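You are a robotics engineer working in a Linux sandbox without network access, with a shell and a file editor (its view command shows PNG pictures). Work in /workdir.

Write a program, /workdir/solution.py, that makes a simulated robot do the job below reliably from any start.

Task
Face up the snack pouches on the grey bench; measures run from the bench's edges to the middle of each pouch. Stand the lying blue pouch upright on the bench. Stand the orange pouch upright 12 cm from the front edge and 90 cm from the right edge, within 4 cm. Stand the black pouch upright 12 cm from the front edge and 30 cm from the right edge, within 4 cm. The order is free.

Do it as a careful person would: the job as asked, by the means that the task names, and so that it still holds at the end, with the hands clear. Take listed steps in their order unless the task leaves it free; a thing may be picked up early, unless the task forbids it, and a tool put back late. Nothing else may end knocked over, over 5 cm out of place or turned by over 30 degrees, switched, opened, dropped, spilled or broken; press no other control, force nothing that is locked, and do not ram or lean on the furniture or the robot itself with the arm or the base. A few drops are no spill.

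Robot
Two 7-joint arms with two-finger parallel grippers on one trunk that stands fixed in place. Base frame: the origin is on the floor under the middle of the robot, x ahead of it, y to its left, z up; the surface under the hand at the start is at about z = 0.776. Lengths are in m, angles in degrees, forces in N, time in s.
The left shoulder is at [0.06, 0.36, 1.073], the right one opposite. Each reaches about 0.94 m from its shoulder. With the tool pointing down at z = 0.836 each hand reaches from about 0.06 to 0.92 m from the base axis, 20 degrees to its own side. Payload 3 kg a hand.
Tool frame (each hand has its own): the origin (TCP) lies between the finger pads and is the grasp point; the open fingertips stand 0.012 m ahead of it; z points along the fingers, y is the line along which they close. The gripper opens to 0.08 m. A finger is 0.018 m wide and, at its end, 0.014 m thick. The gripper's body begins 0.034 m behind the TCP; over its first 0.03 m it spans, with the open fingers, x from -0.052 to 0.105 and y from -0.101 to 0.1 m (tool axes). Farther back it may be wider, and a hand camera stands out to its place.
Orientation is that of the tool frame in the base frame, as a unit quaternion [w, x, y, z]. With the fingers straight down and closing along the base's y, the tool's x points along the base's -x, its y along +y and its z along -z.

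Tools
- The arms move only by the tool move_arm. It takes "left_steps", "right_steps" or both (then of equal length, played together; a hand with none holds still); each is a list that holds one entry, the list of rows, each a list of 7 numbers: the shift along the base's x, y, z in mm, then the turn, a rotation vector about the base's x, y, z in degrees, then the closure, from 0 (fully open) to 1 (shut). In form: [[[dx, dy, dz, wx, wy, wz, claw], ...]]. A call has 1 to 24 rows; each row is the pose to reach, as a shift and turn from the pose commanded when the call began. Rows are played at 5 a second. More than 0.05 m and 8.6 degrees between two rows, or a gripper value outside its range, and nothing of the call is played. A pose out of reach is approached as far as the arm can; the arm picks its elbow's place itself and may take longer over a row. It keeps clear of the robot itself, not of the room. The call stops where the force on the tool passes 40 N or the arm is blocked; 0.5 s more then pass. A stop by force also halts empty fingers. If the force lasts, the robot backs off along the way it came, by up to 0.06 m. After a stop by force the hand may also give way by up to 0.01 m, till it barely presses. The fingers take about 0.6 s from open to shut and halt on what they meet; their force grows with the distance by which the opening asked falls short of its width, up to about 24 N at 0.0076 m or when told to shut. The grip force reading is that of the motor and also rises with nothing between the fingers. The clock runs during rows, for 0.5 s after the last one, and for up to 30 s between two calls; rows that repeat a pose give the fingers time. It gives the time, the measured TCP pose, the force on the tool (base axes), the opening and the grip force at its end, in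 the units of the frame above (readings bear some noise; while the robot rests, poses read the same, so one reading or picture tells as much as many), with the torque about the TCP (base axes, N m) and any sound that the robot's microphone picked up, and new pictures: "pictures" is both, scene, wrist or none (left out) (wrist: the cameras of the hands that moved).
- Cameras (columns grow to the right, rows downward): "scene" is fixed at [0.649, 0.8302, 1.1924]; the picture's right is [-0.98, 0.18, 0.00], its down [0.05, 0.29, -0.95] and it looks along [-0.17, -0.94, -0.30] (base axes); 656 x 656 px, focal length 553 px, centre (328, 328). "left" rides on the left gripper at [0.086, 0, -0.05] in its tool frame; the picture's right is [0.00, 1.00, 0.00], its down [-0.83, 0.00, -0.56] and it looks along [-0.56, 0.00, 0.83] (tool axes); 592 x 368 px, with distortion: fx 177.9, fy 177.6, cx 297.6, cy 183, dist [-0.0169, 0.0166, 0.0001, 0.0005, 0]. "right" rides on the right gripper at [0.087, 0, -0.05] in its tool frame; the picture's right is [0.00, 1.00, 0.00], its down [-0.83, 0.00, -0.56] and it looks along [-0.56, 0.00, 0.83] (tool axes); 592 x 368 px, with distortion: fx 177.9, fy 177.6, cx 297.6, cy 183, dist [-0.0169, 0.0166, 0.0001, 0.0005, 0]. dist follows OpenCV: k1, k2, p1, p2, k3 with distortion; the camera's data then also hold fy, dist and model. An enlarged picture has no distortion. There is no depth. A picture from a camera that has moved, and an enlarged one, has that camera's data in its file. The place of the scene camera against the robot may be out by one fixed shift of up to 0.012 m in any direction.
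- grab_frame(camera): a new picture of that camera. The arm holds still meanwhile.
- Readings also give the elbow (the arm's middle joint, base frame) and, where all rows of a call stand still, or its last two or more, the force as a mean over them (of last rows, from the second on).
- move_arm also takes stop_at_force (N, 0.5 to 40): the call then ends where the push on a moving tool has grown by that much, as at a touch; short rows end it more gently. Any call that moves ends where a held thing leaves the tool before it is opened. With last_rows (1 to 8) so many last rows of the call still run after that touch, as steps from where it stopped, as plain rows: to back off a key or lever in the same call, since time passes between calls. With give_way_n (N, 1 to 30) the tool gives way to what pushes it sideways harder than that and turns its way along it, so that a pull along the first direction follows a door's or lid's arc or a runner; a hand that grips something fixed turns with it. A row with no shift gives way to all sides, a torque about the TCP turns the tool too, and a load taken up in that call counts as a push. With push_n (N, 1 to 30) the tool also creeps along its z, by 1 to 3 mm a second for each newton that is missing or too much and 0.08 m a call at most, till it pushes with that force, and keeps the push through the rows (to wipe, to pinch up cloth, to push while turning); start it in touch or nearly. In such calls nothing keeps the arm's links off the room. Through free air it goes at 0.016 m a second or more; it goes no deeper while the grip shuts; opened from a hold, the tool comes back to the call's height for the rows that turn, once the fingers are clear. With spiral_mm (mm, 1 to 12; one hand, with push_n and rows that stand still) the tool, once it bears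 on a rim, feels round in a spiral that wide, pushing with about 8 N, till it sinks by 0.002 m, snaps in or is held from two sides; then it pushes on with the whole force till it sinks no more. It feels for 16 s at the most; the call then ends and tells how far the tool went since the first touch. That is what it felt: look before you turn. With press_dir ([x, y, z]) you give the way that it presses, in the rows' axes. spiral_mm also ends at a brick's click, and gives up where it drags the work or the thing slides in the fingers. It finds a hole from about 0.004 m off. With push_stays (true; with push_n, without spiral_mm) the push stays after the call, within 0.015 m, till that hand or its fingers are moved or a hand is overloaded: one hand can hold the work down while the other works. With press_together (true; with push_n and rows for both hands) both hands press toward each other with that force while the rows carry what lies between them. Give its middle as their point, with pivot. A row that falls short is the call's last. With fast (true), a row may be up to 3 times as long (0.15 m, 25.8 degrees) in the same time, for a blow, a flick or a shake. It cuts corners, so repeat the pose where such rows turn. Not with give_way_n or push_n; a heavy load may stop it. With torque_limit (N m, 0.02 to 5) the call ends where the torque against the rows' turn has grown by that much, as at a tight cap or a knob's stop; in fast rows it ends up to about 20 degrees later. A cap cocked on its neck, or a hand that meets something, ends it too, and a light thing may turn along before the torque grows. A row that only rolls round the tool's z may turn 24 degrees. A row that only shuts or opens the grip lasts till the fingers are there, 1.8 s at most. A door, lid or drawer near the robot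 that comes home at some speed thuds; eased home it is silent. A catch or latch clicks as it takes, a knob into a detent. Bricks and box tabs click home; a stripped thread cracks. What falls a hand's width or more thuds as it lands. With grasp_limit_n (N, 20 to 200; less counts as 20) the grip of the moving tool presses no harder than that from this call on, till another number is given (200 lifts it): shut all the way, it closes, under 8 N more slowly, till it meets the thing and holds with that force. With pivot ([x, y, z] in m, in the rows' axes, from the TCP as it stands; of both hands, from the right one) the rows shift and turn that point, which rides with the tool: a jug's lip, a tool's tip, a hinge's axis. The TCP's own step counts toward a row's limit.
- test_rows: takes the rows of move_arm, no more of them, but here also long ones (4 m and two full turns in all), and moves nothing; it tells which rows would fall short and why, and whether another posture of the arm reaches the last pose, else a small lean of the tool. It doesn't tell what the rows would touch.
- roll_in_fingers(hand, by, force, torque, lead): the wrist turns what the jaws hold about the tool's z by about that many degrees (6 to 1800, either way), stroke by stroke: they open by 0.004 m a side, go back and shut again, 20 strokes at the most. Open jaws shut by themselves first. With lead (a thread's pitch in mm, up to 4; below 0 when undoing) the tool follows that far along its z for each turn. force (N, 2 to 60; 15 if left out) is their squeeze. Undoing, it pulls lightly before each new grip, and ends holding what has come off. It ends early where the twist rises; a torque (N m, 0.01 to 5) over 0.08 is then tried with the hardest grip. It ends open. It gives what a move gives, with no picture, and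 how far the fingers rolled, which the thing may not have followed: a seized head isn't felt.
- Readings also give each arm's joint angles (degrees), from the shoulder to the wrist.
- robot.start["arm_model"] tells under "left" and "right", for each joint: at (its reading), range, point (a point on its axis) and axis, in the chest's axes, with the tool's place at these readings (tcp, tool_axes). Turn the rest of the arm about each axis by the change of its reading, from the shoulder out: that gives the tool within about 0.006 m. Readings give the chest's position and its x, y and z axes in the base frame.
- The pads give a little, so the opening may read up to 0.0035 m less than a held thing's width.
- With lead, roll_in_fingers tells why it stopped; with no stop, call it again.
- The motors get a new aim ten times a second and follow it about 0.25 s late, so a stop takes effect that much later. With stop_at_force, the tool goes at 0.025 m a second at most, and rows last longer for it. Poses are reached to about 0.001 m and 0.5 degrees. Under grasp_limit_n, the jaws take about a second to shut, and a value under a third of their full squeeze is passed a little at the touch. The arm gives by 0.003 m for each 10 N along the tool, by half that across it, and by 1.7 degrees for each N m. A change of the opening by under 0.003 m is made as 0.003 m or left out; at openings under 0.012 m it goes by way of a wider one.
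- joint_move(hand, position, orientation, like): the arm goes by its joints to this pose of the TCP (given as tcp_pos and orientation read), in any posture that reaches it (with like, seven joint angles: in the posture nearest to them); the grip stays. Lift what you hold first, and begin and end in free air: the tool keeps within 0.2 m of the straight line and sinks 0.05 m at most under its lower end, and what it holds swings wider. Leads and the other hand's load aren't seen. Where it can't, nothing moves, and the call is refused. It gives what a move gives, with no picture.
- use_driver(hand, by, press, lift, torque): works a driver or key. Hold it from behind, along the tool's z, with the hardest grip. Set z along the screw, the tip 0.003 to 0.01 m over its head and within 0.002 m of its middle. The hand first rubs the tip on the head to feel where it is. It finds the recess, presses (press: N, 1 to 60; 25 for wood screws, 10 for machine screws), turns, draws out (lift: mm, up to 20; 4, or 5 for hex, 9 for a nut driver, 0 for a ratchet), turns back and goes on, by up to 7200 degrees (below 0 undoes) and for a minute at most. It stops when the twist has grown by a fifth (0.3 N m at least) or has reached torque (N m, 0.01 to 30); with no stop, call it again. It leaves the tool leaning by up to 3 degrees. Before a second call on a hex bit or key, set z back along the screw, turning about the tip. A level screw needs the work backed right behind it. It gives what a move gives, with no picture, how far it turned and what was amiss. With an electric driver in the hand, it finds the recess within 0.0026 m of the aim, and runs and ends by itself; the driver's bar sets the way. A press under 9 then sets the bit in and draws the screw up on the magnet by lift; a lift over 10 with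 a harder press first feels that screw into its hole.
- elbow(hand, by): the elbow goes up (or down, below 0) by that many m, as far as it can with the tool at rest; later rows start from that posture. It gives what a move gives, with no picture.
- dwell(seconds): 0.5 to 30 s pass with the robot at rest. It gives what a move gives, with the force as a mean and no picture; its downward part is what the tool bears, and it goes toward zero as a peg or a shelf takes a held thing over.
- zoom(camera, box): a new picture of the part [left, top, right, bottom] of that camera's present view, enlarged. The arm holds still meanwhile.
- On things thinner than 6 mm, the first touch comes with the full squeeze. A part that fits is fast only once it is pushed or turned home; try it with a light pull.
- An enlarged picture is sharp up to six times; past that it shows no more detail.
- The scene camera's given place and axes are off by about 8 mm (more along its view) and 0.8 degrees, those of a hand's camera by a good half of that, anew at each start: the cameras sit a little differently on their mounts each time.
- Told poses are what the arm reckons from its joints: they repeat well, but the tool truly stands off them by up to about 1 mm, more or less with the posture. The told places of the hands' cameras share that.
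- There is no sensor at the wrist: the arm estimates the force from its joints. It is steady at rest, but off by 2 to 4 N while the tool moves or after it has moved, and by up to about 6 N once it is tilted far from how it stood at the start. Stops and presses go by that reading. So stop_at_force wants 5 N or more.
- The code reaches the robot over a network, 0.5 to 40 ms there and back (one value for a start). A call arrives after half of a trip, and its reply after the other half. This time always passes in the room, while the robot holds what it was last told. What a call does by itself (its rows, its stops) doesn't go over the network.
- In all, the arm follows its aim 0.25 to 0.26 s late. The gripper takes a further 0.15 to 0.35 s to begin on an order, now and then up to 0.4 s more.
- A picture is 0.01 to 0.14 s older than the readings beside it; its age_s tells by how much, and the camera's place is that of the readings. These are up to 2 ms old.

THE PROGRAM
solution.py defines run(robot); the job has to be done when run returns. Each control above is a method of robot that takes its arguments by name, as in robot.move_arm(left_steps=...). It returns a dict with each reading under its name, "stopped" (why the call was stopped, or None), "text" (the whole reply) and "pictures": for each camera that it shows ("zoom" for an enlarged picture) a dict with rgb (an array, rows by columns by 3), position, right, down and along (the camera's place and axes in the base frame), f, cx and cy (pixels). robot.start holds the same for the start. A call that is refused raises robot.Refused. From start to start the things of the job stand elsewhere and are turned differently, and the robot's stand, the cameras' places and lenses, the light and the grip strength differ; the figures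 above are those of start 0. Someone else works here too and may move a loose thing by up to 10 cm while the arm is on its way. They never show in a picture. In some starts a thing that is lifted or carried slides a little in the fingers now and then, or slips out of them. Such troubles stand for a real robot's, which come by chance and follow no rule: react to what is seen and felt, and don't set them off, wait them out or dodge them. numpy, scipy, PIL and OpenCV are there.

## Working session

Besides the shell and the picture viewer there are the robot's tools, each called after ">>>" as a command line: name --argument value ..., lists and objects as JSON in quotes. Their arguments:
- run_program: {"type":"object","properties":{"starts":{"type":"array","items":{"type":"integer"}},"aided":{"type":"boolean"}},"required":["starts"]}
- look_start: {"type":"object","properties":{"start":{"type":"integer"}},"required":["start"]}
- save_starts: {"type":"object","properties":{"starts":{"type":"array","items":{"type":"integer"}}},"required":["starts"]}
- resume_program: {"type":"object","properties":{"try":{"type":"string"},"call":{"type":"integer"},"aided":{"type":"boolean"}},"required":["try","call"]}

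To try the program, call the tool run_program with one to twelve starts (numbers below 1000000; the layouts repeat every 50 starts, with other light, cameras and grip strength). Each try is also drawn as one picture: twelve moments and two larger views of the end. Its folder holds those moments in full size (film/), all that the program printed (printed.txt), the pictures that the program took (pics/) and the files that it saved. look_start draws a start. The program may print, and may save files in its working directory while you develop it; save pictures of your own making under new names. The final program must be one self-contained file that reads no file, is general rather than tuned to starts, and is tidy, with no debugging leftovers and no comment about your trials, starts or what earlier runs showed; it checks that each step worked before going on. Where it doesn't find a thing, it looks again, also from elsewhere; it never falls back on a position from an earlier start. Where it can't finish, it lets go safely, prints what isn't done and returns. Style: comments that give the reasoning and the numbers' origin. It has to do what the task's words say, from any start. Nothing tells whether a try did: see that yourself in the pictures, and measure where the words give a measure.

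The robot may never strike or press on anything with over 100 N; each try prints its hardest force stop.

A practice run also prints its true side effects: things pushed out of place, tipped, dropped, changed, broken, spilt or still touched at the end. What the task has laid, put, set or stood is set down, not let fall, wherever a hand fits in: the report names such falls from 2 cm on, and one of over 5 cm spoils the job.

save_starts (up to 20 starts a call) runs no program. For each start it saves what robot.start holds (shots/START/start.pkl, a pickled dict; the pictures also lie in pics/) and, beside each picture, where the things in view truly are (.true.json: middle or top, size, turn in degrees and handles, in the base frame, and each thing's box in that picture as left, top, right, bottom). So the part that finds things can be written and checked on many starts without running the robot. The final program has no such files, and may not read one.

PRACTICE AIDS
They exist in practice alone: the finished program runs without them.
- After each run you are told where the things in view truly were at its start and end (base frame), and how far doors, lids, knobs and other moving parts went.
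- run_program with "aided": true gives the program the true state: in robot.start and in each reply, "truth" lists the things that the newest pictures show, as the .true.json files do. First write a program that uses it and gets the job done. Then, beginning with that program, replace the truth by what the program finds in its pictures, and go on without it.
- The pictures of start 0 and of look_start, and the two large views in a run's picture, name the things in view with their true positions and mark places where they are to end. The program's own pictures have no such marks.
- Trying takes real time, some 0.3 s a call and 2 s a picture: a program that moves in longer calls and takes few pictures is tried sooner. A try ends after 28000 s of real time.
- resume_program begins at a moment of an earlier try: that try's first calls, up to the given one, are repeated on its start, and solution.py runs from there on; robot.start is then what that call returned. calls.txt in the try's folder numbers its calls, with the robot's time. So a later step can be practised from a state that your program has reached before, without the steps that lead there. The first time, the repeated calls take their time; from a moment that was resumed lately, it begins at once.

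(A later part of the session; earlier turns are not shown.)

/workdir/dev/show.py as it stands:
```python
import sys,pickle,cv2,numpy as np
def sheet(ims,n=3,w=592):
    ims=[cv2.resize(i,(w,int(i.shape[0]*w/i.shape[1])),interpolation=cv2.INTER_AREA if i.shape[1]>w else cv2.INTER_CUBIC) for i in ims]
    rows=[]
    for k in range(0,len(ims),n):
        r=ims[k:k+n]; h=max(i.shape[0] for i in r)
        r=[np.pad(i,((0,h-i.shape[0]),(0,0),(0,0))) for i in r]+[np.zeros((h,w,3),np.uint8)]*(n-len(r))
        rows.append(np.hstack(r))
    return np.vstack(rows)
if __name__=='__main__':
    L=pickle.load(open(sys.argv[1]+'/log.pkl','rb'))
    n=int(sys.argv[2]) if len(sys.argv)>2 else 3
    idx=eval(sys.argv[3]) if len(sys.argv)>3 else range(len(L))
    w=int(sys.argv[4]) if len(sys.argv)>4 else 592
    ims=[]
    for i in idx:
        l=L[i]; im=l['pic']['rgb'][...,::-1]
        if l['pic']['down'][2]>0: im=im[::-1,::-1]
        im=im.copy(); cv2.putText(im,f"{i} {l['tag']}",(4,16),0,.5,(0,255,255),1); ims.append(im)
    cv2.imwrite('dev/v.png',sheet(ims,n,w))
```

View /workdir/dev/v.png

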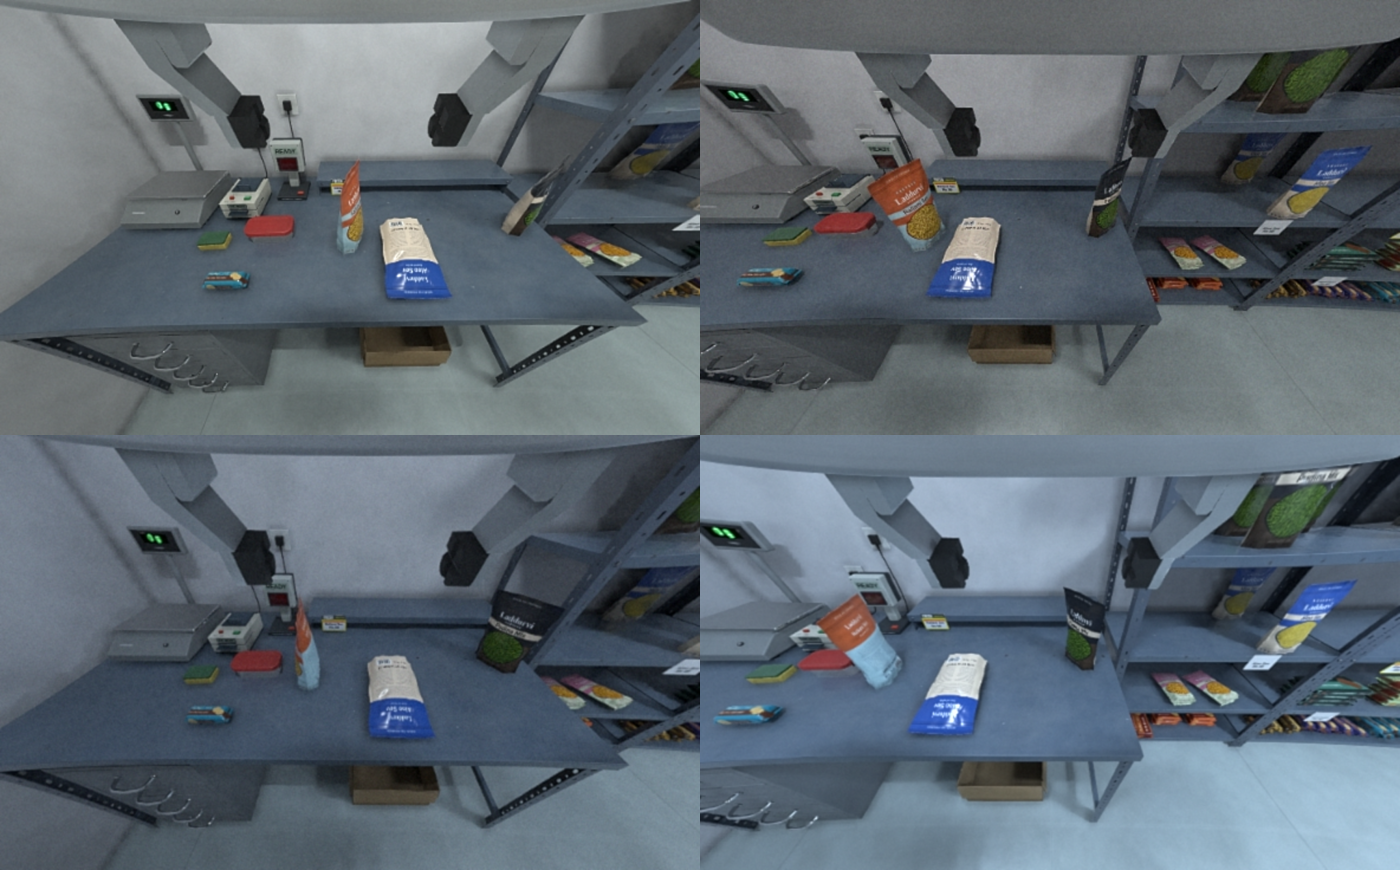

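```bash
cd /workdir; cat dev/main.py
```

```text
"""Face up three snack pouches on a bench, with two arms and their wrist cameras.

Both hands look down on the bench. Its edges are fitted as straight colour steps, the pouches by
matching a model of their shape and print. A standing pouch is pinched by its top seal, carried just
above the bench, turned to face the front and lowered until the bench takes its weight. A lying one
offers nothing to pinch, so it is slid until its seal overhangs the front edge, taken there and swung
up about its foot. After every such move the bench is looked at anew, and what is amiss is done again.

Lengths are in m, angles in degrees, forces in N; x is ahead of the robot, y to its left.
"""
import itertools
from dataclasses import dataclass, replace
from functools import lru_cache, partial

import cv2
import numpy as np
from scipy.ndimage import gaussian_filter
from scipy.spatial import cKDTree
from scipy.spatial.transform import Rotation

# ---------------------------------------------------------------- the job

BENCH_Z = 0.776
# Colour: (from the front edge, from the right edge, accepted error). The task allows 4 cm, of which
# 1.5 cm are left to the cameras. Blue may stand anywhere that keeps it out of the others' way.
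PLACES = {"orange": (.12, .90, .025), "blue": (.25, .60, .09), "black": (.12, .30, .025)}
ROUNDS = 14

# ---------------------------------------------------------------- the pouches

# Outline of the product: half its width and half its thickness at these heights above its foot.
HEIGHT = .283
LEVELS = [0, .02, .05, .08, .12, .175, .223, .26, HEIGHT]
HALF_WIDTH = [.065, .076, .074, .074, .077, .085, .090, .0925, .0925]
HALF_THICKNESS = [.036, .037, .038, .038, .034, .026, .014, .002, .001]
STANDING, FACE_DOWN, FACE_UP = "standing", "face down", "face up"

# Printed colours as (mean, spread) of log brightness, log red/green and log blue/green, all taken
# relative to the grey bench, which cancels a camera's exposure and colour cast.
BEIGE = ((.50, .16, -.21), (.25, .035, .04))
PALE_BLUE = ((.27, -.07, -.07), (.18, .03, .03))
YELLOW = ((-.02, .30, -.90), (.22, .06, .20))
# The zones of the print: top, back and front stripe, round window, lower front.
PRINTS = {
    "blue": (((-.05, -.27, .42), (.28, .12, .13)), BEIGE, YELLOW, BEIGE),
    "orange": (((-.05, .66, -.43), (.22, .14, .11)), PALE_BLUE, YELLOW, PALE_BLUE),
    "black": (((-.60, .07, -.06), (.38, .035, .04)), BEIGE,
              ((-.62, -.18, -.78), (.22, .08, .22)), ((-.82, .16, -.20), (.20, .10, .12))),
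}
GOOD_FIT = .25  # a fit runs from -1 (background only) to 1; lettering and gloss cost about half

# ---------------------------------------------------------------- the handling

PINCH_DEPTH = .031  # below the top edge: a shallower pinch creeps off, a deeper one crumples the film
PINCH_Z = BENCH_Z + HEIGHT - PINCH_DEPTH
CARRY_Z = PINCH_Z + .05  # a hanging pouch lengthens and creeps by up to 4 cm
HOVER_Z = BENCH_Z + HEIGHT + .03  # the fingertips, 12 mm ahead of the tool point, clear the seal
BELLY_Z = BENCH_Z + 2 * max(HALF_THICKNESS)
BELLY = .04  # a lying pouch is highest and heaviest this far footward of its middle
OVERHANG = .052  # room for the pinch and for the lower finger to pass the bench's edge
EDGE_PINCH_DEPTH = .026
EDGE_LEAN = 55  # from the vertical; flatter, the hand's body would not clear the bench as it rises
WEIGHT_STEP = 2.3  # a good half of a pouch's 4 N


def wrap(angle):
    return (angle + 180) % 360 - 180


def heading(angle):
    return np.array([np.cos(np.radians(angle)), np.sin(np.radians(angle))])


def about_z(angle):
    return Rotation.from_euler("z", angle, degrees=True)


class Setback(Exception):
    """A step did not work out, so the bench has to be looked at anew."""


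# ---------------------------------------------------------------- seeing


def skin(level, across, side, state, bend):
    """Points of the film; across runs from -1 to 1, side is 1 on the front and -1 on the back."""
    half_thickness = np.interp(level, LEVELS, HALF_THICKNESS)
    depth = side * half_thickness * (1 - across ** 2) ** .8  # a lens-shaped section
    width = across * np.interp(level, LEVELS, HALF_WIDTH)
    if state == STANDING:
        # The empty upper half keeps a bend from being handled; bend is how far the seal stands forward.
        return np.stack([depth + bend * np.maximum(2 * level / HEIGHT - 1, 0) ** 2, width, level], -1)
    # A lying pouch sags, so that its underside follows the bench.
    return np.stack([level - HEIGHT / 2, width, half_thickness + .004 + (depth if state == FACE_UP else -depth)], -1)


@lru_cache(None)
def patches(state, rows, bend=0):
    """The film cut into patches: their middles, outward normals as long as their areas, print zones."""
    columns = rows // 2
    level, across, side = (v.ravel() for v in np.meshgrid(
        (np.arange(rows) + .5) * HEIGHT / rows, (np.arange(columns) + .5) * 2 / columns - 1, [1, -1]))
    up, over = HEIGHT / rows / 2, .999 / columns
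    film = partial(skin, state=state, bend=bend)
    points = film(level, across, side)
    normals = np.cross(film(level + up, across, side) - film(level - up, across, side),
                       film(level, across + over, side) - film(level, across - over, side))
    normals *= np.sign((normals * (points - film(level, across, 0))).sum(1))[:, None]
    window = np.hypot(across * np.interp(level, LEVELS, HALF_WIDTH), level - .085) < .06
    zone = np.select([level > .175, (side < 0) | (level > .15), window, level > .122], [0, 1, 2, 0], 3)
    return points.astype(np.float32), normals.astype(np.float32), zone


@dataclass
class Pouch:
    colour: str
    state: str
    xy: np.ndarray  # its middle
    yaw: float  # where its front faces if it stands, where its top points if it lies
    bend: float = 0.
    fit: float = 0.
    score: float = 0.

    def along(self, distance):
        return self.xy + distance * heading(self.yaw)

    def points(self):
        return about_z(self.yaw).apply(patches(self.state, 14)[0]) + [*self.xy, BENCH_Z]


class View:
    """A wrist camera's picture, turned into evidence for and against each printed colour."""

    def __init__(self, picture, arm):
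        self.picture = picture
        self.position = np.array(picture["position"], np.float32)
        self.axes = np.array([picture["right"], picture["down"], picture["along"]], np.float32)
        light = np.log(cv2.GaussianBlur(picture["rgb"].astype(np.float32), (0, 0), 1.) + 6)
        rays = self.rays()
        self.free = self.past_fingers(rays, arm)

        # A camera's first picture shows the whole bench and little of the pouches. It serves all
        # later ones as the standard of grey and of what colours the background has.
        first = arm.first_view or self
        if first is self:
            ground = self.position + rays * (BENCH_Z - self.position[2]) / np.minimum(rays[..., 2:], -1e-3)
            within_reach = (abs(ground[..., 0] - .7) < .2) & (abs(ground[..., 1]) < .45)
            self.grey = np.median(light[within_reach & (self.free > 0)], 0)
        red, green, blue = np.moveaxis(light - first.grey, -1, 0)
        self.colours = np.dstack([(red + green + blue) / 3, red - green, blue - green])
        cell, bins = np.array([.1, .025, .025]), np.array([51, 101, 101])
        index = np.clip(np.round(self.colours / cell).astype(int) + bins // 2, 0, bins - 1)
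        index = np.ravel_multi_index(np.moveaxis(index, -1, 0), bins)
        if first is self:
            counts = np.bincount(index[self.free > 0], minlength=bins.prod()).reshape(bins)
            self.histogram = gaussian_filter(counts / counts.sum() / cell.prod(), .8).ravel()
        self.background = first.histogram[index] + .05
        self.maps = {}

    def rays(self):
        p = self.picture
        lens = np.array([[p["f"], 0, p["cx"]], [0, p["fy"], p["cy"]], [0, 0, 1]])
        pixels = np.dstack(np.indices(p["rgb"].shape[:2], np.float32)[::-1])
        flat = cv2.undistortPoints(pixels.reshape(-1, 1, 2), lens, np.array(p["dist"], float))
        return np.dstack([flat.reshape(pixels.shape), np.ones(pixels.shape[:2])]) @ self.axes

    def past_fingers(self, rays, arm):
        """1 where a ray passes the hand, whose black pads would pass for the black pouch, else 0."""
        eye, rays = arm.turn.inv().apply(self.position - arm.position), rays @ arm.turn.as_matrix()
        free = True
        for face in (-.012, .012):  # a finger is 18 mm wide; its links spread outward behind it
            hit = eye + rays * (face - eye[0]) / np.minimum(rays[..., :1], -1e-3)
            aside, behind = abs(hit[..., 1]) - arm.opening / 2, .02 - hit[..., 2]
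            free = free & (behind < .045) & ~((behind > 0) & (aside > -.008) & (aside < .025 + behind))
        return free.astype(np.float32)

    def project(self, x, y, z):
        p = self.picture
        x, y, z = x - self.position[0], y - self.position[1], z - self.position[2]
        right, down, along = (a[0] * x + a[1] * y + a[2] * z for a in self.axes)
        u, v = (np.clip(w / np.maximum(along, 1e-3), -3, 3) for w in (right, down))
        square = u * u + v * v
        bend = 1 + square * (p["dist"][0] + p["dist"][1] * square)  # the other terms are under a pixel
        return (p["f"] * u * bend + p["cx"]).astype(np.float32), (p["fy"] * v * bend + p["cy"]).astype(np.float32)

    def evidence(self, colour, zone):
        """For each pixel, from -1 to 1: the log odds that it shows this zone and not the background."""
        if (colour, zone) not in self.maps:
            mean, spread = PRINTS[colour][zone]
            log_density = (-.5 * (((self.colours - mean) / spread) ** 2).sum(-1)
                           - np.log((2 * np.pi) ** 1.5 * np.prod(spread)))
            odds = np.clip((log_density - np.log(self.background)) / 2, -1, 1)
            self.maps[colour, zone] = (odds * self.free).astype(np.float32)
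        return self.maps[colour, zone]

    def edge(self, axis, span, stretch):
        """Where the bench ends toward low x (axis 0) or low y (axis 1), or None if it doesn't show."""
        across, along = np.arange(*span, .002), np.arange(*stretch, .005)
        strengths = []
        for slope in np.linspace(-.03, .03, 13):  # the camera may sit a little askew
            a, b = np.broadcast_arrays(across[:, None] + slope * (along - along.mean()), along)
            u, v = self.project(*((a, b) if axis == 0 else (b, a)), BENCH_Z)
            seen = cv2.remap(self.free, u, v, cv2.INTER_NEAREST)
            colours = cv2.remap(self.colours, u, v, cv2.INTER_LINEAR) / [.25, .04, .04]
            # A step in colour over 16 mm, with the bench's grey on its inner side.
            step = np.tanh(np.linalg.norm(colours[8:] - colours[:-8], axis=-1) / 2)
            grey = np.linalg.norm(colours[8:], axis=-1) < 2.2
            strengths.append((step * grey * seen[8:] * seen[:-8]).mean(1))
        strength = max(strengths, key=np.max)
        if strength.max() < .45:
            return None
        peak = np.maximum(strength - .6 * strength.max(), 0) * (abs(np.arange(len(strength)) - strength.argmax()) < 6)
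        return across[4:-4] @ peak / peak.sum()


def match(views, pouch, poses, rows):
    """For poses (x, y, yaw): the evidence summed over the solid angle that the pouch fills, and that angle."""
    points, normals, zones = patches(pouch.state, rows, pouch.bend)
    poses = np.asarray(poses, np.float32)
    cos, sin = np.cos(np.radians(poses[:, 2:])), np.sin(np.radians(poses[:, 2:]))
    scores, filled = np.zeros((4, len(poses))), np.zeros(len(poses))
    for zone in np.unique(zones):
        (px, py, pz), (nx, ny, nz) = points[zones == zone].T, normals[zones == zone].T
        area = np.sqrt(nx * nx + ny * ny + nz * nz)
        x, y, z = poses[:, :1] + cos * px - sin * py, poses[:, 1:2] + sin * px + cos * py, pz + BENCH_Z
        for view in views:
            dx, dy, dz = view.position[0] - x, view.position[1] - y, view.position[2] - z
            square = dx * dx + dy * dy + dz * dz
            facing = np.maximum((cos * nx - sin * ny) * dx + (sin * nx + cos * ny) * dy + nz * dz, 0) / np.sqrt(square)
            # Film seen at a grazing angle mirrors its surroundings, so it counts for less.
            angle = facing / square * np.minimum(GRAZE * facing / area, 1)
            u, v = view.project(x, y, z)
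            scores[zone] += (angle * cv2.remap(view.evidence(pouch.colour, zone), u, v, cv2.INTER_LINEAR)).sum(1)
            filled += (angle * cv2.remap(view.free, u, v, cv2.INTER_NEAREST)).sum(1)
    # Blue and black have the same beige back, so it counts only along with the top or the window.
    scores[1] = np.minimum(scores[1], 4 * (np.maximum(scores[0], 0) + np.maximum(scores[2], 0)))
    return scores.sum(0), filled

GRAZE = 1.5

def climb(views, pouch, step, rows):
    """Moves the pouch in steps of that size for as long as it matches better."""
    pose = np.array([*pouch.xy, pouch.yaw])
    moves = np.array(list(itertools.product((0, -step, step), repeat=3))) * [1, 1, np.degrees(1 / .08)]
    for _ in range(6):
        scores, filled = match(views, pouch, pose + moves, rows)
        best = scores.argmax()
        pose = pose + moves[best]
        if best == 0:
            break
    return replace(pouch, xy=pose[:2], yaw=wrap(pose[2]), score=scores[best], fit=scores[best] / (filled[best] + .004))


def best_of(pouches):
    return max(pouches, key=lambda pouch: pouch.score)


def refine(views, pouch):
    pouch = climb(views, pouch, .012, 16)
    bends = (-.024, -.012, 0, .012, .024) if pouch.state == STANDING else (0,)
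    pouch = best_of(climb(views, replace(pouch, bend=bend), .006, 24) for bend in bends)
    return climb(views, pouch, .002, 36)


def find(views, colour, low, high, states=(STANDING, FACE_DOWN, FACE_UP)):
    """The pouch of that colour between the corners low and high, or None."""
    grid = np.array(list(itertools.product(np.arange(low[0], high[0], .035), np.arange(low[1], high[1], .035),
                                           range(0, 360, 30))))
    candidates = []
    for state in states:
        pouch = Pouch(colour, state, low, 0)
        scores, filled = np.hstack([match(views, pouch, part, 8) for part in np.array_split(grid, len(grid) // 500 + 1)])
        scores += .6 * filled  # on so coarse a grid even the right pose half misses the pouch
        for _ in range(5):
            pose = grid[scores.argmax()]
            candidates.append(climb(views, replace(pouch, xy=pose[:2], yaw=pose[2]), .012, 16))
            scores[(np.hypot(*(grid - pose)[:, :2].T) < .06) & (abs(wrap(grid[:, 2] - pose[2])) < 45)] = -np.inf
    best = best_of(refine(views, pouch) for pouch in sorted(candidates, key=lambda pouch: -pouch.score)[:2])
    return best if best.fit > GOOD_FIT else None


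# ---------------------------------------------------------------- moving

DOWN = Rotation.from_quat([0, 1, 0, 0])
# The underside of the hand's body and camera in the tool frame, and the same outline further up.
< truncated lines 287-388 >
...lowly toward the pose; tells whether something stopped the hand on the way."""
        return bool(self.play(subdivide([self.pose, pose], .02, 7.5), stop_at_force=force))

    def grip(self, closure):
        self.closure = float(closure)
        self.play([self.pose])

    def pinch(self):
        """Shuts on a seal. The film yields slowly, so the full force may take some seconds to come."""
        for _ in range(6):
            self.grip(1)
            if self.squeeze > 15 and self.opening < .004:
                return
        raise Setback("the fingers did not shut on the seal")

    def look(self):
        view = View(self.robot.grab_frame(camera=self.side)["pictures"][self.side], self)
        self.first_view = self.first_view or view
        return view

    def withdraw(self, shift=(0, 0, 0)):
        """Goes up, then back to the lookout, or that far from it."""
        pose, target = self.pose, self.lookout + [*shift, 0, 0, 0]
        way = [] if pose[2] > self.gate[1] else [at_height(pose, max(pose[2], HOVER_Z + .01)),
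                                                 hand_pose(*self.gate, pose[3])]
        if np.abs(pose - target).max() > .002:
            self.closure = 0.
            self.play(subdivide([pose, *way, target], .04, 7.5))


# ---------------------------------------------------------------- the work


@dataclass
class Plan:
    arm: Arm
    pouch: Pouch
    way: list  # the hand's poses, in their order
    room: float  # the least gap to the other pouches and to the rack's side of the bench
    effort: float

    @property
    def cost(self):
        return self.effort + 150 * max(.04 - self.room, 0)


class Job:
    def __init__(self, robot):
        self.arms = [Arm(robot, "left"), Arm(robot, "right")]
        self.corner = None  # the bench's front right one
        self.views = {}
        self.pouches = {}

    def place(self, colour):
        return self.corner + PLACES[colour][:2]

    def done(self, colour):
        pouch = self.pouches.get(colour)
        return (pouch is not None and pouch.state == STANDING
                and np.linalg.norm(pouch.xy - self.place(colour)) < PLACES[colour][2])

    def find_corner(self):
        left, right = (self.views[arm] for arm in self.arms)
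        # Each camera measures the front edge below itself; the mean halves their mounting errors.
        fronts = [x for x in (left.edge(0, (.2, .65), (-.1, .5)), right.edge(0, (.2, .65), (-.42, .1))) if x is not None]
        if not fronts or np.ptp(fronts) > .03:
            return None
        front = np.mean(fronts)
        side = right.edge(1, (-.85, -.25), (front + .01, front + .3))
        return None if side is None else np.array([front, side])

    def survey(self):
        """Finds the bench and the pouches with both cameras, from other places too if need be."""
        self.pouches = {}
        for shift in ((0, 0, 0), (.08, -.1, .04), (-.06, .1, 0), (.12, .05, 0)):
            for arm in self.arms:
                arm.withdraw(shift)
            self.views = {arm: arm.look() for arm in self.arms}
            if self.corner is None:
                self.corner = self.find_corner()
            if self.corner is not None:
                # The arms' part of the bench; it leaves out the like pouches in the rack.
                found = (find(list(self.views.values()), colour, self.corner, self.corner + (.6, 1.3)) for colour in PLACES)
                self.pouches.update({pouch.colour: pouch for pouch in found if pouch})
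            if len(self.pouches) == len(PLACES):
                return

    def room(self, way, moved):
        """The least gap that the hand on its way and the pouch at these places leave to other things."""
        hand = np.vstack([orientation(pose).apply(HAND) + pose[:3] for pose in subdivide(way, .03, 20)])
        gap = hand[:, 1].min() - self.corner[1] + .02  # the rack begins 2 cm beyond the right edge
        others = [pouch.points() for pouch in self.pouches.values() if pouch.colour != moved[0].colour]
        if others:
            points = np.vstack([hand, *(pouch.points() for pouch in moved)])
            gap = min(gap, cKDTree(np.vstack(others)).query(points, distance_upper_bound=.05)[0].min())
        return gap

    @staticmethod
    def sweep(pouch, way):
        """The places that a pouch takes as it follows the hand along that way."""
        offset = np.array([*(pouch.xy - way[0][:2]), 0])
        return [replace(pouch, xy=pose[:2] + about_z(pose[3] - way[0][3]).apply(offset)[:2], yaw=pouch.yaw + pose[3] - way[0][3])
                for pose in [way[0], *subdivide(way, .03, 20)]]

    def carry_plans(self, pouch):
        goal = self.place(pouch.colour)
        routes = (([], 0), ([(goal[0], pouch.xy[1])], .5), ([(pouch.xy[0], goal[1])], .5))
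        # Leaning the hand away from the robot extends its reach.
        for arm, lean, (bends, detour) in itertools.product(self.arms, (0, 8, 16, 24), routes):
            for first, last in arm.yaws(pouch):
                pinch = hand_pose(pouch.xy, PINCH_Z, first, lean)
                # The lean across the seal only bends the film and is taken out again. The lean along
                # it is kept, or else the pouch would hang askew. The turn waits for the goal, where
                # the bench is known to be clear.
                carry = [np.array([*xy, CARRY_Z, yaw, 0, pinch[5]])
                         for xy, yaw in [*((bend, first) for bend in bends), (goal, first), (goal, last)]]
                way = [at_height(pinch, HOVER_Z), pinch, at_height(pinch, CARRY_Z), *carry]
                effort = abs(last - first) / 180 + lean / 8 + detour - 5 * arm.sign * (pouch.xy[1] + goal[1])
                yield Plan(arm, pouch, way, self.room(way, self.sweep(pouch, way[2:])), effort)

    def slide_plans(self, pouch):
        for arm, aside in itertools.product(self.arms, (0, -.03, .03, -.06, .06)):
            lane = self.place(pouch.colour)[1] + aside
            end = (self.corner[0] - OVERHANG + HEIGHT / 2 + BELLY, lane)
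            stood = Pouch(pouch.colour, STANDING, np.array([self.corner[0] - OVERHANG + HEIGHT, lane]), 180)
            for first, last in arm.yaws(pouch):
                way = [hand_pose(xy, BELLY_Z, yaw) for xy, yaw in ((pouch.along(-BELLY), first), (end, first), (end, last))]
                # With its camera on the arm's own side, the wrist is in the middle of its range.
                effort = (abs(last - first) / 90 + 5 * abs(aside) + 2 * (last * arm.sign > 0)
                          - 5 * arm.sign * (pouch.xy[1] + lane - .3))
                yield Plan(arm, pouch, [at_height(way[0], HOVER_Z), *way],
                           self.room(way, [*self.sweep(pouch, way), stood]), effort)

    def best_plan(self, pouch):
        plans = self.carry_plans(pouch) if pouch.state == STANDING else self.slide_plans(pouch)
        for plan in sorted(plans, key=lambda plan: plan.cost)[:40]:
            if plan.arm.reaches([hand_pose(*plan.arm.gate, plan.way[0][3]), *plan.way]):
                return plan
        return None

    def next_plan(self):
        """The first pouch that can be moved with room to spare, else the one with the most room."""
        plans = []
        for colour in PLACES:
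            if colour in self.pouches and not self.done(colour) and (plan := self.best_plan(self.pouches[colour])):
                if plan.room > .02:
                    return plan
                plans.append(plan)
        return max(plans, key=lambda plan: plan.room, default=None)

    def confirm(self, arm, pouch):
        """Makes sure that a standing pouch is still where it was, by the other hand's side view."""
        other = next(a for a in self.arms if a is not arm)
        before, now = refine([self.views[other]], pouch), refine([other.look()], pouch)
        if np.linalg.norm(now.xy - before.xy) > .02 or now.score < .4 * before.score:
            raise Setback(f"the {pouch.colour} pouch has been moved")

    def set_down(self, arm):
        """Lowers the pouch until the bench bears it. The force's error stays the same over like steps."""
        pose, forces = arm.pose, []
        for z in np.arange(pose[2] - .004, PINCH_Z - .008, -.004):
            arm.move(at_height(pose, z))
            forces.append(arm.upward_force)
            if min(forces[-2:]) - min(forces) > WEIGHT_STEP:
                break

    def let_go(self, arm):
        """Opens and rises off the seal, feeling whether the film has stayed caught on a finger."""
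        pose = arm.pose
        for closure in (.8, .5, 0):
            arm.grip(closure)
        for _ in range(3):
            forces = []
            for z in np.linspace(pose[2] + .003, max(pose[2] + .01, HOVER_Z), 6):
                arm.move(at_height(pose, z))
                forces.append(arm.upward_force)
                if forces[0] - forces[-1] > WEIGHT_STEP:
                    break
            else:
                return
            arm.move(pose, step=.01)
            arm.grip(.7)
            arm.grip(0)

    def carry(self, plan):
        arm, (hover, pinch, *way) = plan.arm, plan.way
        arm.move(hand_pose(*arm.gate, hover[3]), hover + [-.04, 0, .03, 0, 0, 0], hover)
        self.confirm(arm, plan.pouch)
        if arm.touch(pinch, 8):
            raise Setback("the hand met something above the pouch")
        self.confirm(arm, plan.pouch)
        arm.pinch()
        unloaded = arm.upward_force
        arm.glide(way[0])
        if unloaded - arm.upward_force < WEIGHT_STEP / 2:
            raise Setback("the pouch did not come up with the hand")
        for pose in way[1:]:
            arm.glide(pose)
        self.set_down(arm)
        self.let_go(arm)

    def look_down(self, arm, pouch, yaw):
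        """Measures a lying pouch from close above its top end, where its overhang shows true."""
        arm.move(at_height(arm.pose, max(arm.position[2], BELLY_Z + .07)),
                 hand_pose(pouch.along(.06), BELLY_Z + .07, yaw))
        return self.find_lying(arm, pouch)

    @staticmethod
    def find_lying(arm, pouch):
        found = find([arm.look()], pouch.colour, pouch.xy - .12, pouch.xy + .13, [pouch.state])
        if found is None or abs(wrap(found.yaw - pouch.yaw)) > 60:
            raise Setback(f"the {pouch.colour} pouch is not where it lay")
        return found

    def slide_to_edge(self, plan):
        """Presses the lying pouch's belly with the open fingers and slides it until its seal overhangs."""
        arm, pouch = plan.arm, plan.pouch
        yaw, last = plan.way[0][3], plan.way[-1][3]
        wanted = np.array([self.corner[0] - OVERHANG, plan.way[-1][1]])
        arm.closure = .3
        arm.move(hand_pose(*arm.gate, yaw), hand_pose(pouch.along(.06), HOVER_Z + .05, yaw))
        for _ in range(7):
            seen = self.look_down(arm, pouch, yaw)
            yaw, pouch = yaw + wrap(seen.yaw - pouch.yaw), seen
            error = pouch.along(HEIGHT / 2) - wanted
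            if -.015 < error[0] < .007 and abs(error[1]) < .03 and abs(last - yaw) < 10:
                return pouch, yaw
            belly = pouch.along(-BELLY)
            arm.move(hand_pose(belly, BELLY_Z + .07, yaw), hand_pose(belly, BELLY_Z + .025, yaw))
            touched = arm.touch(hand_pose(belly, BELLY_Z - .02, yaw), 6)
            seen = self.find_lying(arm, pouch)
            if not touched or np.linalg.norm(seen.xy - pouch.xy) > .025:
                yaw, pouch = yaw + wrap(seen.yaw - pouch.yaw), seen
                continue
            # The film shears by some 5 mm before the pouch follows.
            end = wanted + (HEIGHT / 2 + BELLY, 0)
            end = end + .005 * (end - belly) / (np.linalg.norm(end - belly) + 1e-6)
            arm.move(hand_pose(end, arm.position[2], yaw), hand_pose(end, arm.position[2], last), step=.01)
            yaw, pouch = last, replace(pouch, xy=wanted + (HEIGHT / 2, 0), yaw=180)
        raise Setback(f"the {pouch.colour} pouch would not slide to the edge")

    def stand_up(self, plan):
        arm = plan.arm
        pouch, yaw = self.slide_to_edge(plan)
        inward = pouch.yaw + 180
        # The overhanging seal droops to just below the bench's top; the open fingers span it.
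        pinch = hand_pose(pouch.along(HEIGHT / 2 - EDGE_PINCH_DEPTH), BENCH_Z + .012, yaw, EDGE_LEAN, inward)
        before = pinch + [*(.05 * heading(pouch.yaw)), 0, 0, 0, 0]
        arm.move(at_height(before, BELLY_Z + .07), before)
        try:
            if arm.touch(pinch, 10):
                raise Setback("the hand met something at the bench's edge")
            arm.pinch()
        except Setback:
            arm.grip(.3)
            arm.move(before)
            raise

        # An arc about the foot: should the seal slip, the pouch falls back to where it lay. The
        # pinch comes to stand over the middle of the foot, and ends a little high to let it hang straight.
        radius, arc = HEIGHT - EDGE_PINCH_DEPTH, []
        for angle in range(5, 91, 5):
            (cos, sin), share = heading(angle), angle / 90
            offset = HALF_THICKNESS[0] * min(2 * share, 1)
            z = BENCH_Z + radius * sin + offset * cos + .012 * (1 - share) + .035 * share ** 3
            arc.append(hand_pose(pouch.along(-HEIGHT / 2 + radius * cos - offset * sin), z, yaw,
                                 min(EDGE_LEAN, 90 - angle), inward))
        arm.move(*arc)
        self.set_down(arm)
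        self.let_go(arm)

    def recover(self, arm):
        """Sets down what the hand may still hold, and opens it."""
        try:
            if arm.closure == 1 and arm.squeeze > 5:
                self.set_down(arm)
                self.let_go(arm)
        except Setback as setback:
            print(f"While letting go: {setback}")
        arm.grip(0)

    def work(self):
        self.survey()
        for _ in range(ROUNDS):
            plan = self.next_plan()
            if plan is None:
                return
            try:
                (self.carry if plan.pouch.state == STANDING else self.stand_up)(plan)
            except Setback as setback:
                print(f"Looking again: {setback}")
                self.recover(plan.arm)
            self.survey()

    def report(self):
        for colour in PLACES:
            pouch = self.pouches.get(colour)
            if pouch is None:
                print(f"Not done: the {colour} pouch was not found.")
            else:
                front, side = 100 * (pouch.xy - self.corner)
                print(f"{'Done' if self.done(colour) else 'Not done'}: the {colour} pouch is {pouch.state}, "
                      f"{front:.1f} cm from the front edge and {side:.1f} cm from the right edge.")


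def run(robot):
    job = Job(robot)
    try:
        job.work()
    except robot.Refused as refusal:
        print(f"The robot refused a call: {refusal}")
        for arm in job.arms:
            job.recover(arm)
            arm.withdraw()
    job.report()
```

```bash
cd /workdir; cat dev/debug.py; cat dev/ev.sh; cat dev/rp.py; ls dev runs; nproc
```

```text
# ======== dev logging ========
import pickle as _pk
_LOG=[]; _T=[0]; _TR=[None]; _EV=[]
def _short(t):
    o=[]
    for x in t or []:
        if 'pouch' in x['name']: o.append(f"{x['name'][:4]} {x['centre']} top {x.get('top_z',x.get('foot_top_z',[0,0])[1])}")
    return ' | '.join(o)
def _ev(*a):
    with open('events.txt','a') as f: print(f"{_T[0]:6.1f}",*a,file=f)
_note=Arm.note
def _n(self,reply):
    _note(self,reply); _T[0]=reply['t']; self.q=reply[self.side+'_joint angles']; self.F=reply[self.side+'_ft_force']
    _ev('   ',self.side[0],np.round(self.pose,3).tolist(),'F',self.F,'w',self.opening,self.squeeze,'q',np.round(self.q).astype(int).tolist(),(reply.get('stopped') or '')[:90],_short(reply.get('truth')))
Arm.note=_n
def _look(self):
    r=self.robot.grab_frame(camera=self.side); pic=r['pictures'][self.side]
    _LOG.append(dict(tag=f"{_T[0]:.0f}s",cam=self.side,pic=pic,truth=r.get('truth'),position=self.position,quat=self.turn.as_quat(),opening=self.opening))
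    _pk.dump(_LOG,open('log.pkl','wb')); _ev('look',len(_LOG)-1,self.side,_short(r.get('truth')))
    view=View(pic,self); self.first_view=self.first_view or view
    return view
Arm.look=_look
def _ps(p): return None if p is None else f"{p.colour} {p.state} {np.round(p.xy,3).tolist()} {p.yaw:.0f} fit {p.fit:.2f} sc {p.score:.3f}"
_find=find
def find(*a,**k):
    p=_find(*a,**k); _ev('find',_ps(p)); return p
def _wrap(cls,name,fmt=None):
    f=getattr(cls,name)
    def g(self,*a,**k):
        _ev('>',name)
        try: r=f(self,*a,**k)
        except Setback as e: _ev('SETBACK',name,e); raise
        if fmt: _ev('<',name,fmt(self,r,*a))
        return r
    setattr(cls,name,g)
_wrap(Job,'find_corner',lambda s,r:r)
_wrap(Job,'next_plan',lambda s,r:r and (r.arm.side,r.pouch.colour,round(r.room,3),round(r.effort,2),np.round(r.way[1],3).tolist(),np.round(r.way[-1],3).tolist()))
for _k in('survey','set_down','let_go','carry','stand_up','recover'): _wrap(Job,_k)
_wrap(Arm,'pinch'); _wrap(Arm,'reaches',lambda s,r,w:r)
_confirm=Job.confirm
def _c(self,arm,pouch):
    global refine
    rf=refine
    def refine(*a):
        p=rf(*a); _ev('confirm',_ps(p)); return p
    try: _confirm(self,arm,pouch)
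    finally: refine=rf
Job.confirm=_c
# usage: ev.sh DIR name-to-keep
k=${2:-none}
python3 - "$1" "$k" <<'P'
import sys,re
for l in open(sys.argv[1]+'/events.txt'):
    l=l.rstrip()
    if 'reaches' in l or '> next_plan' in l: continue
    t=re.findall(r'((?:aloo|ratl|pudi) \[[^\]]*\] top [\d.]+)',l)
    l=re.sub(r'(?:aloo|ratl|pudi) \[[^\]]*\] top [\d.]+( \| )?','',l)
    if len(sys.argv)<4: l=re.sub(r' q \[[^]]*\]','',l)
    l=re.sub(r'(-?\d+)\.\d+, (-?\d+)\.\d+, (-?\d+)\.\d+\] F',r'\1,\2,\3] F',l).replace('np.float64','').replace(', ',',')
    print(re.sub(r' +',' ',l)[:170],*[x[5:].replace(', ',',') for x in t if x.startswith(sys.argv[2])])
P
import pickle,sys,types,time,importlib
sys.path.insert(0,'/workdir/dev')
from main import *
import main
from show import sheet
def views(d):
    L=pickle.load(open(f'/workdir/runs/{d}/log.pkl','rb')); first={}; V=[]
    for l in L:
        if 'read' in l:
            h=l['cam']; r=l['read']; q=r[h+'_orientation']; l.update(position=np.array(r[h+'_tcp_pos']),quat=[*q[1:],q[0]],opening=r[h+'_width'])
        arm=types.SimpleNamespace(position=l['position'],turn=Rotation.from_quat(l['quat']),opening=l['opening'],first_view=first.get(l['cam']))
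        v=View(l['pic'],arm); first.setdefault(l['cam'],v); v.log=l; V.append(v)
    return V
def draw(v,pouches=(),ev=None,crop=None):
    im=v.picture['rgb'][...,::-1]
    if ev: im=(np.dstack([v.evidence(ev,1),v.evidence(ev,2),v.evidence(ev,0)])*127+128).astype(np.uint8)
    im=cv2.resize(im,None,fx=3,fy=3,interpolation=cv2.INTER_CUBIC)
    for p in pouches:
        P,N,z=patches(p.state,24); R=about_z(p.yaw); P=R.apply(P)+[*p.xy,BENCH_Z]; N=R.apply(N)
        ok=((v.position-P)*N).sum(1)>0; u,w=v.project(*P[ok].T)
        for a,b,k in zip(u,w,z[ok]): cv2.circle(im,(int(a*3+1.5),int(b*3+1.5)),1,[(255,255,0),(0,0,255),(255,0,255),(0,255,0)][k],-1)
    if crop is not None:
        u,w=v.project(*np.array([[*crop,.92]]).T); u,w=int(np.clip(u[0],90,500))*3,int(np.clip(w[0],70,297))*3
        im=im[w-210:w+210,u-270:u+270]
    return im[::-1,::-1].copy()
def ps(p): return None if p is None else f"{p.colour} {p.state} {np.round(p.xy,3).tolist()} {p.yaw:.0f} fit {p.fit:.2f} sc {p.score:.3f}"
dev:
data.py
debug.py
e1.py
e10.py
e2.py
e3.py
e4.py
e5.py
e6.py
e7.py
e8.py
e9.py
ev.sh
geo.py
last.sh
lib.py
main.py
pm.py
pr.sh
rp.py
see.py
sheet.py
sheet0.png
sheet1.png
sheet2.png
sheet2.py
show.py
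t1.py
t10.py
t11.py
t12.py
t2.py
t3.py
t4.py
t5.py
t6.py
t7.py
t8.py
t9.py
tab.py
v.png
w.png
z.png

runs:
002_start1
004_start0
005_start4
006_start4
007_start4
008_start3
008_start4
008_start5
009_start2
009_start8
010_start2
010_start8
011_start0
011_start1
011_start10
011_start11
011_start12
011_start2
011_start3
011_start4
011_start5
011_start6
011_start7
011_start9
012_start0
013_start0
014_start1
014_start10
014_start13
014_start14
014_start15
014_start16
014_start17
014_start18
014_start2
014_start3
014_start5
014_start9
2
```

```bash
cd /workdir; sed -n 280,392p dev/main.py
```

```text
# ---------------------------------------------------------------- moving

DOWN = Rotation.from_quat([0, 1, 0, 0])
# The underside of the hand's body and camera in the tool frame, and the same outline further up.
HAND = np.array([(x, y, z) for z in (-.034, -.09, -.15) for x, y in (
    (-.052, 0), (-.03, -.1), (-.03, .1), (.03, -.1), (.03, .1), (0, -.05), (0, .05),
    (.07, -.04), (.07, .04), (.115, -.03), (.115, .03))])


def hand_pose(xy, z, yaw, lean=0, toward=0):
    """Place, turn about the vertical, and the fingers' lean toward a bearing, in the turned axes.

    At yaw 0 the fingers close along y. Poses of this form can be blended without losing count of
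    which way round the wrist is wound.
    """
    ahead, aside = lean * heading(toward - yaw)
    return np.array([*xy, z, yaw, aside, -ahead])


def orientation(pose):
    return about_z(pose[3]) * Rotation.from_rotvec([pose[4], pose[5], 0], degrees=True) * DOWN


def at_height(pose, z):
    return np.array([*pose[:2], z, *pose[3:]])


def subdivide(way, step, turn):
    poses = []
    for a, b in zip(way, way[1:]):
        count = max(np.linalg.norm((b - a)[:3]) / step, np.linalg.norm((b - a)[3:]) / turn, 1)
        poses.extend(np.linspace(a, b, int(np.ceil(count)) + 1)[1:])
    return poses


class Arm:
    def __init__(self, robot, side):
        self.robot, self.side = robot, side
        self.sign = 1 if side == "left" else -1
        self.closure = 0.
        self.first_view = None
        # From here the camera sees the whole bench and the pouches' tops past the fingers.
        self.lookout = hand_pose((.40, .25 * self.sign), 1.33, 0, 8)
        # The wrist is wound and unwound here: above the pouches and short of the rack beside them.
        self.gate = (.50, .25 * self.sign), 1.22
        self.note(robot.start)

    def note(self, reply):
        w, x, y, z = reply[f"{self.side}_orientation"]
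        self.turn = Rotation.from_quat([x, y, z, w])
        self.position = np.array(reply[f"{self.side}_tcp_pos"])
        self.upward_force = reply[f"{self.side}_ft_force"][2]
        self.opening = reply[f"{self.side}_width"]
        self.squeeze = reply[f"{self.side}_grip_force"]

    @property
    def pose(self):
        upright = self.turn * DOWN.inv()
        _, _, z, w = upright.as_quat()
        yaw = wrap(np.degrees(2 * np.arctan2(z, w)) + 45 * self.sign) - 45 * self.sign
        return np.array([*self.position, yaw, *(about_z(-yaw) * upright).as_rotvec(degrees=True)[:2]])

    def yaws(self, pouch):
        """Pairs of yaws within the wrist's range: closing along the pouch's bearing now, and once it points at the robot."""
        for half_turns, full_turns in itertools.product(range(-3, 3), (-1, 0, 1)):
            first = pouch.yaw + 90 + 180 * half_turns
            last = first + wrap(180 - pouch.yaw) + 360 * full_turns
            if all(-110 < -self.sign * yaw < 205 for yaw in (first, last)):
                yield first, last

    def rows(self, poses):
        return {f"{self.side}_steps": [[
            [*map(float, (pose[:3] - self.position) * 1000),
             *map(float, (orientation(pose) * self.turn.inv()).as_rotvec(degrees=True)), self.closure]
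            for pose in poses]]}

    def reaches(self, way):
        poses = subdivide([self.pose, *way], 1., 75)
        return "fall short" not in self.robot.test_rows(**self.rows(poses))["text"]

    def play(self, poses, **options):
        """Plays the poses, 24 to a call; gives the reason if the robot stopped."""
        for i in range(0, len(poses), 24):
            reply = self.robot.move_arm(**self.rows(poses[i:i + 24]), **options)
            self.note(reply)
            if reply["stopped"]:
                return reply["stopped"]
        return None

    def follow(self, poses):
        stopped = self.play(poses)
        if stopped or np.linalg.norm(self.position - poses[-1][:3]) > .01:
            raise Setback(stopped or f"the {self.side} hand fell short")

    def move(self, *way, step=.04):
        self.follow(subdivide([self.pose, *way], step, 7.5))

    def glide(self, pose):
        """Starts and ends softly, so that a hanging pouch doesn't swing."""
        start = self.pose
        count = int(max(np.linalg.norm((pose - start)[:3]) / .014, np.linalg.norm((pose - start)[3:]) / 5, 3)) + 1
        share = np.linspace(0, 1, count + 1)[1:, None]
        self.follow(start + (pose - start) * share ** 2 * (3 - 2 * share))

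    def touch(self, pose, force):
        """Goes slowly toward the pose; tells whether something stopped the hand on the way."""
        return bool(self.play(subdivide([self.pose, pose], .02, 7.5), stop_at_force=force))

    def grip(self, closure):
        self.closure = float(closure)
        self.play([self.pose])
```

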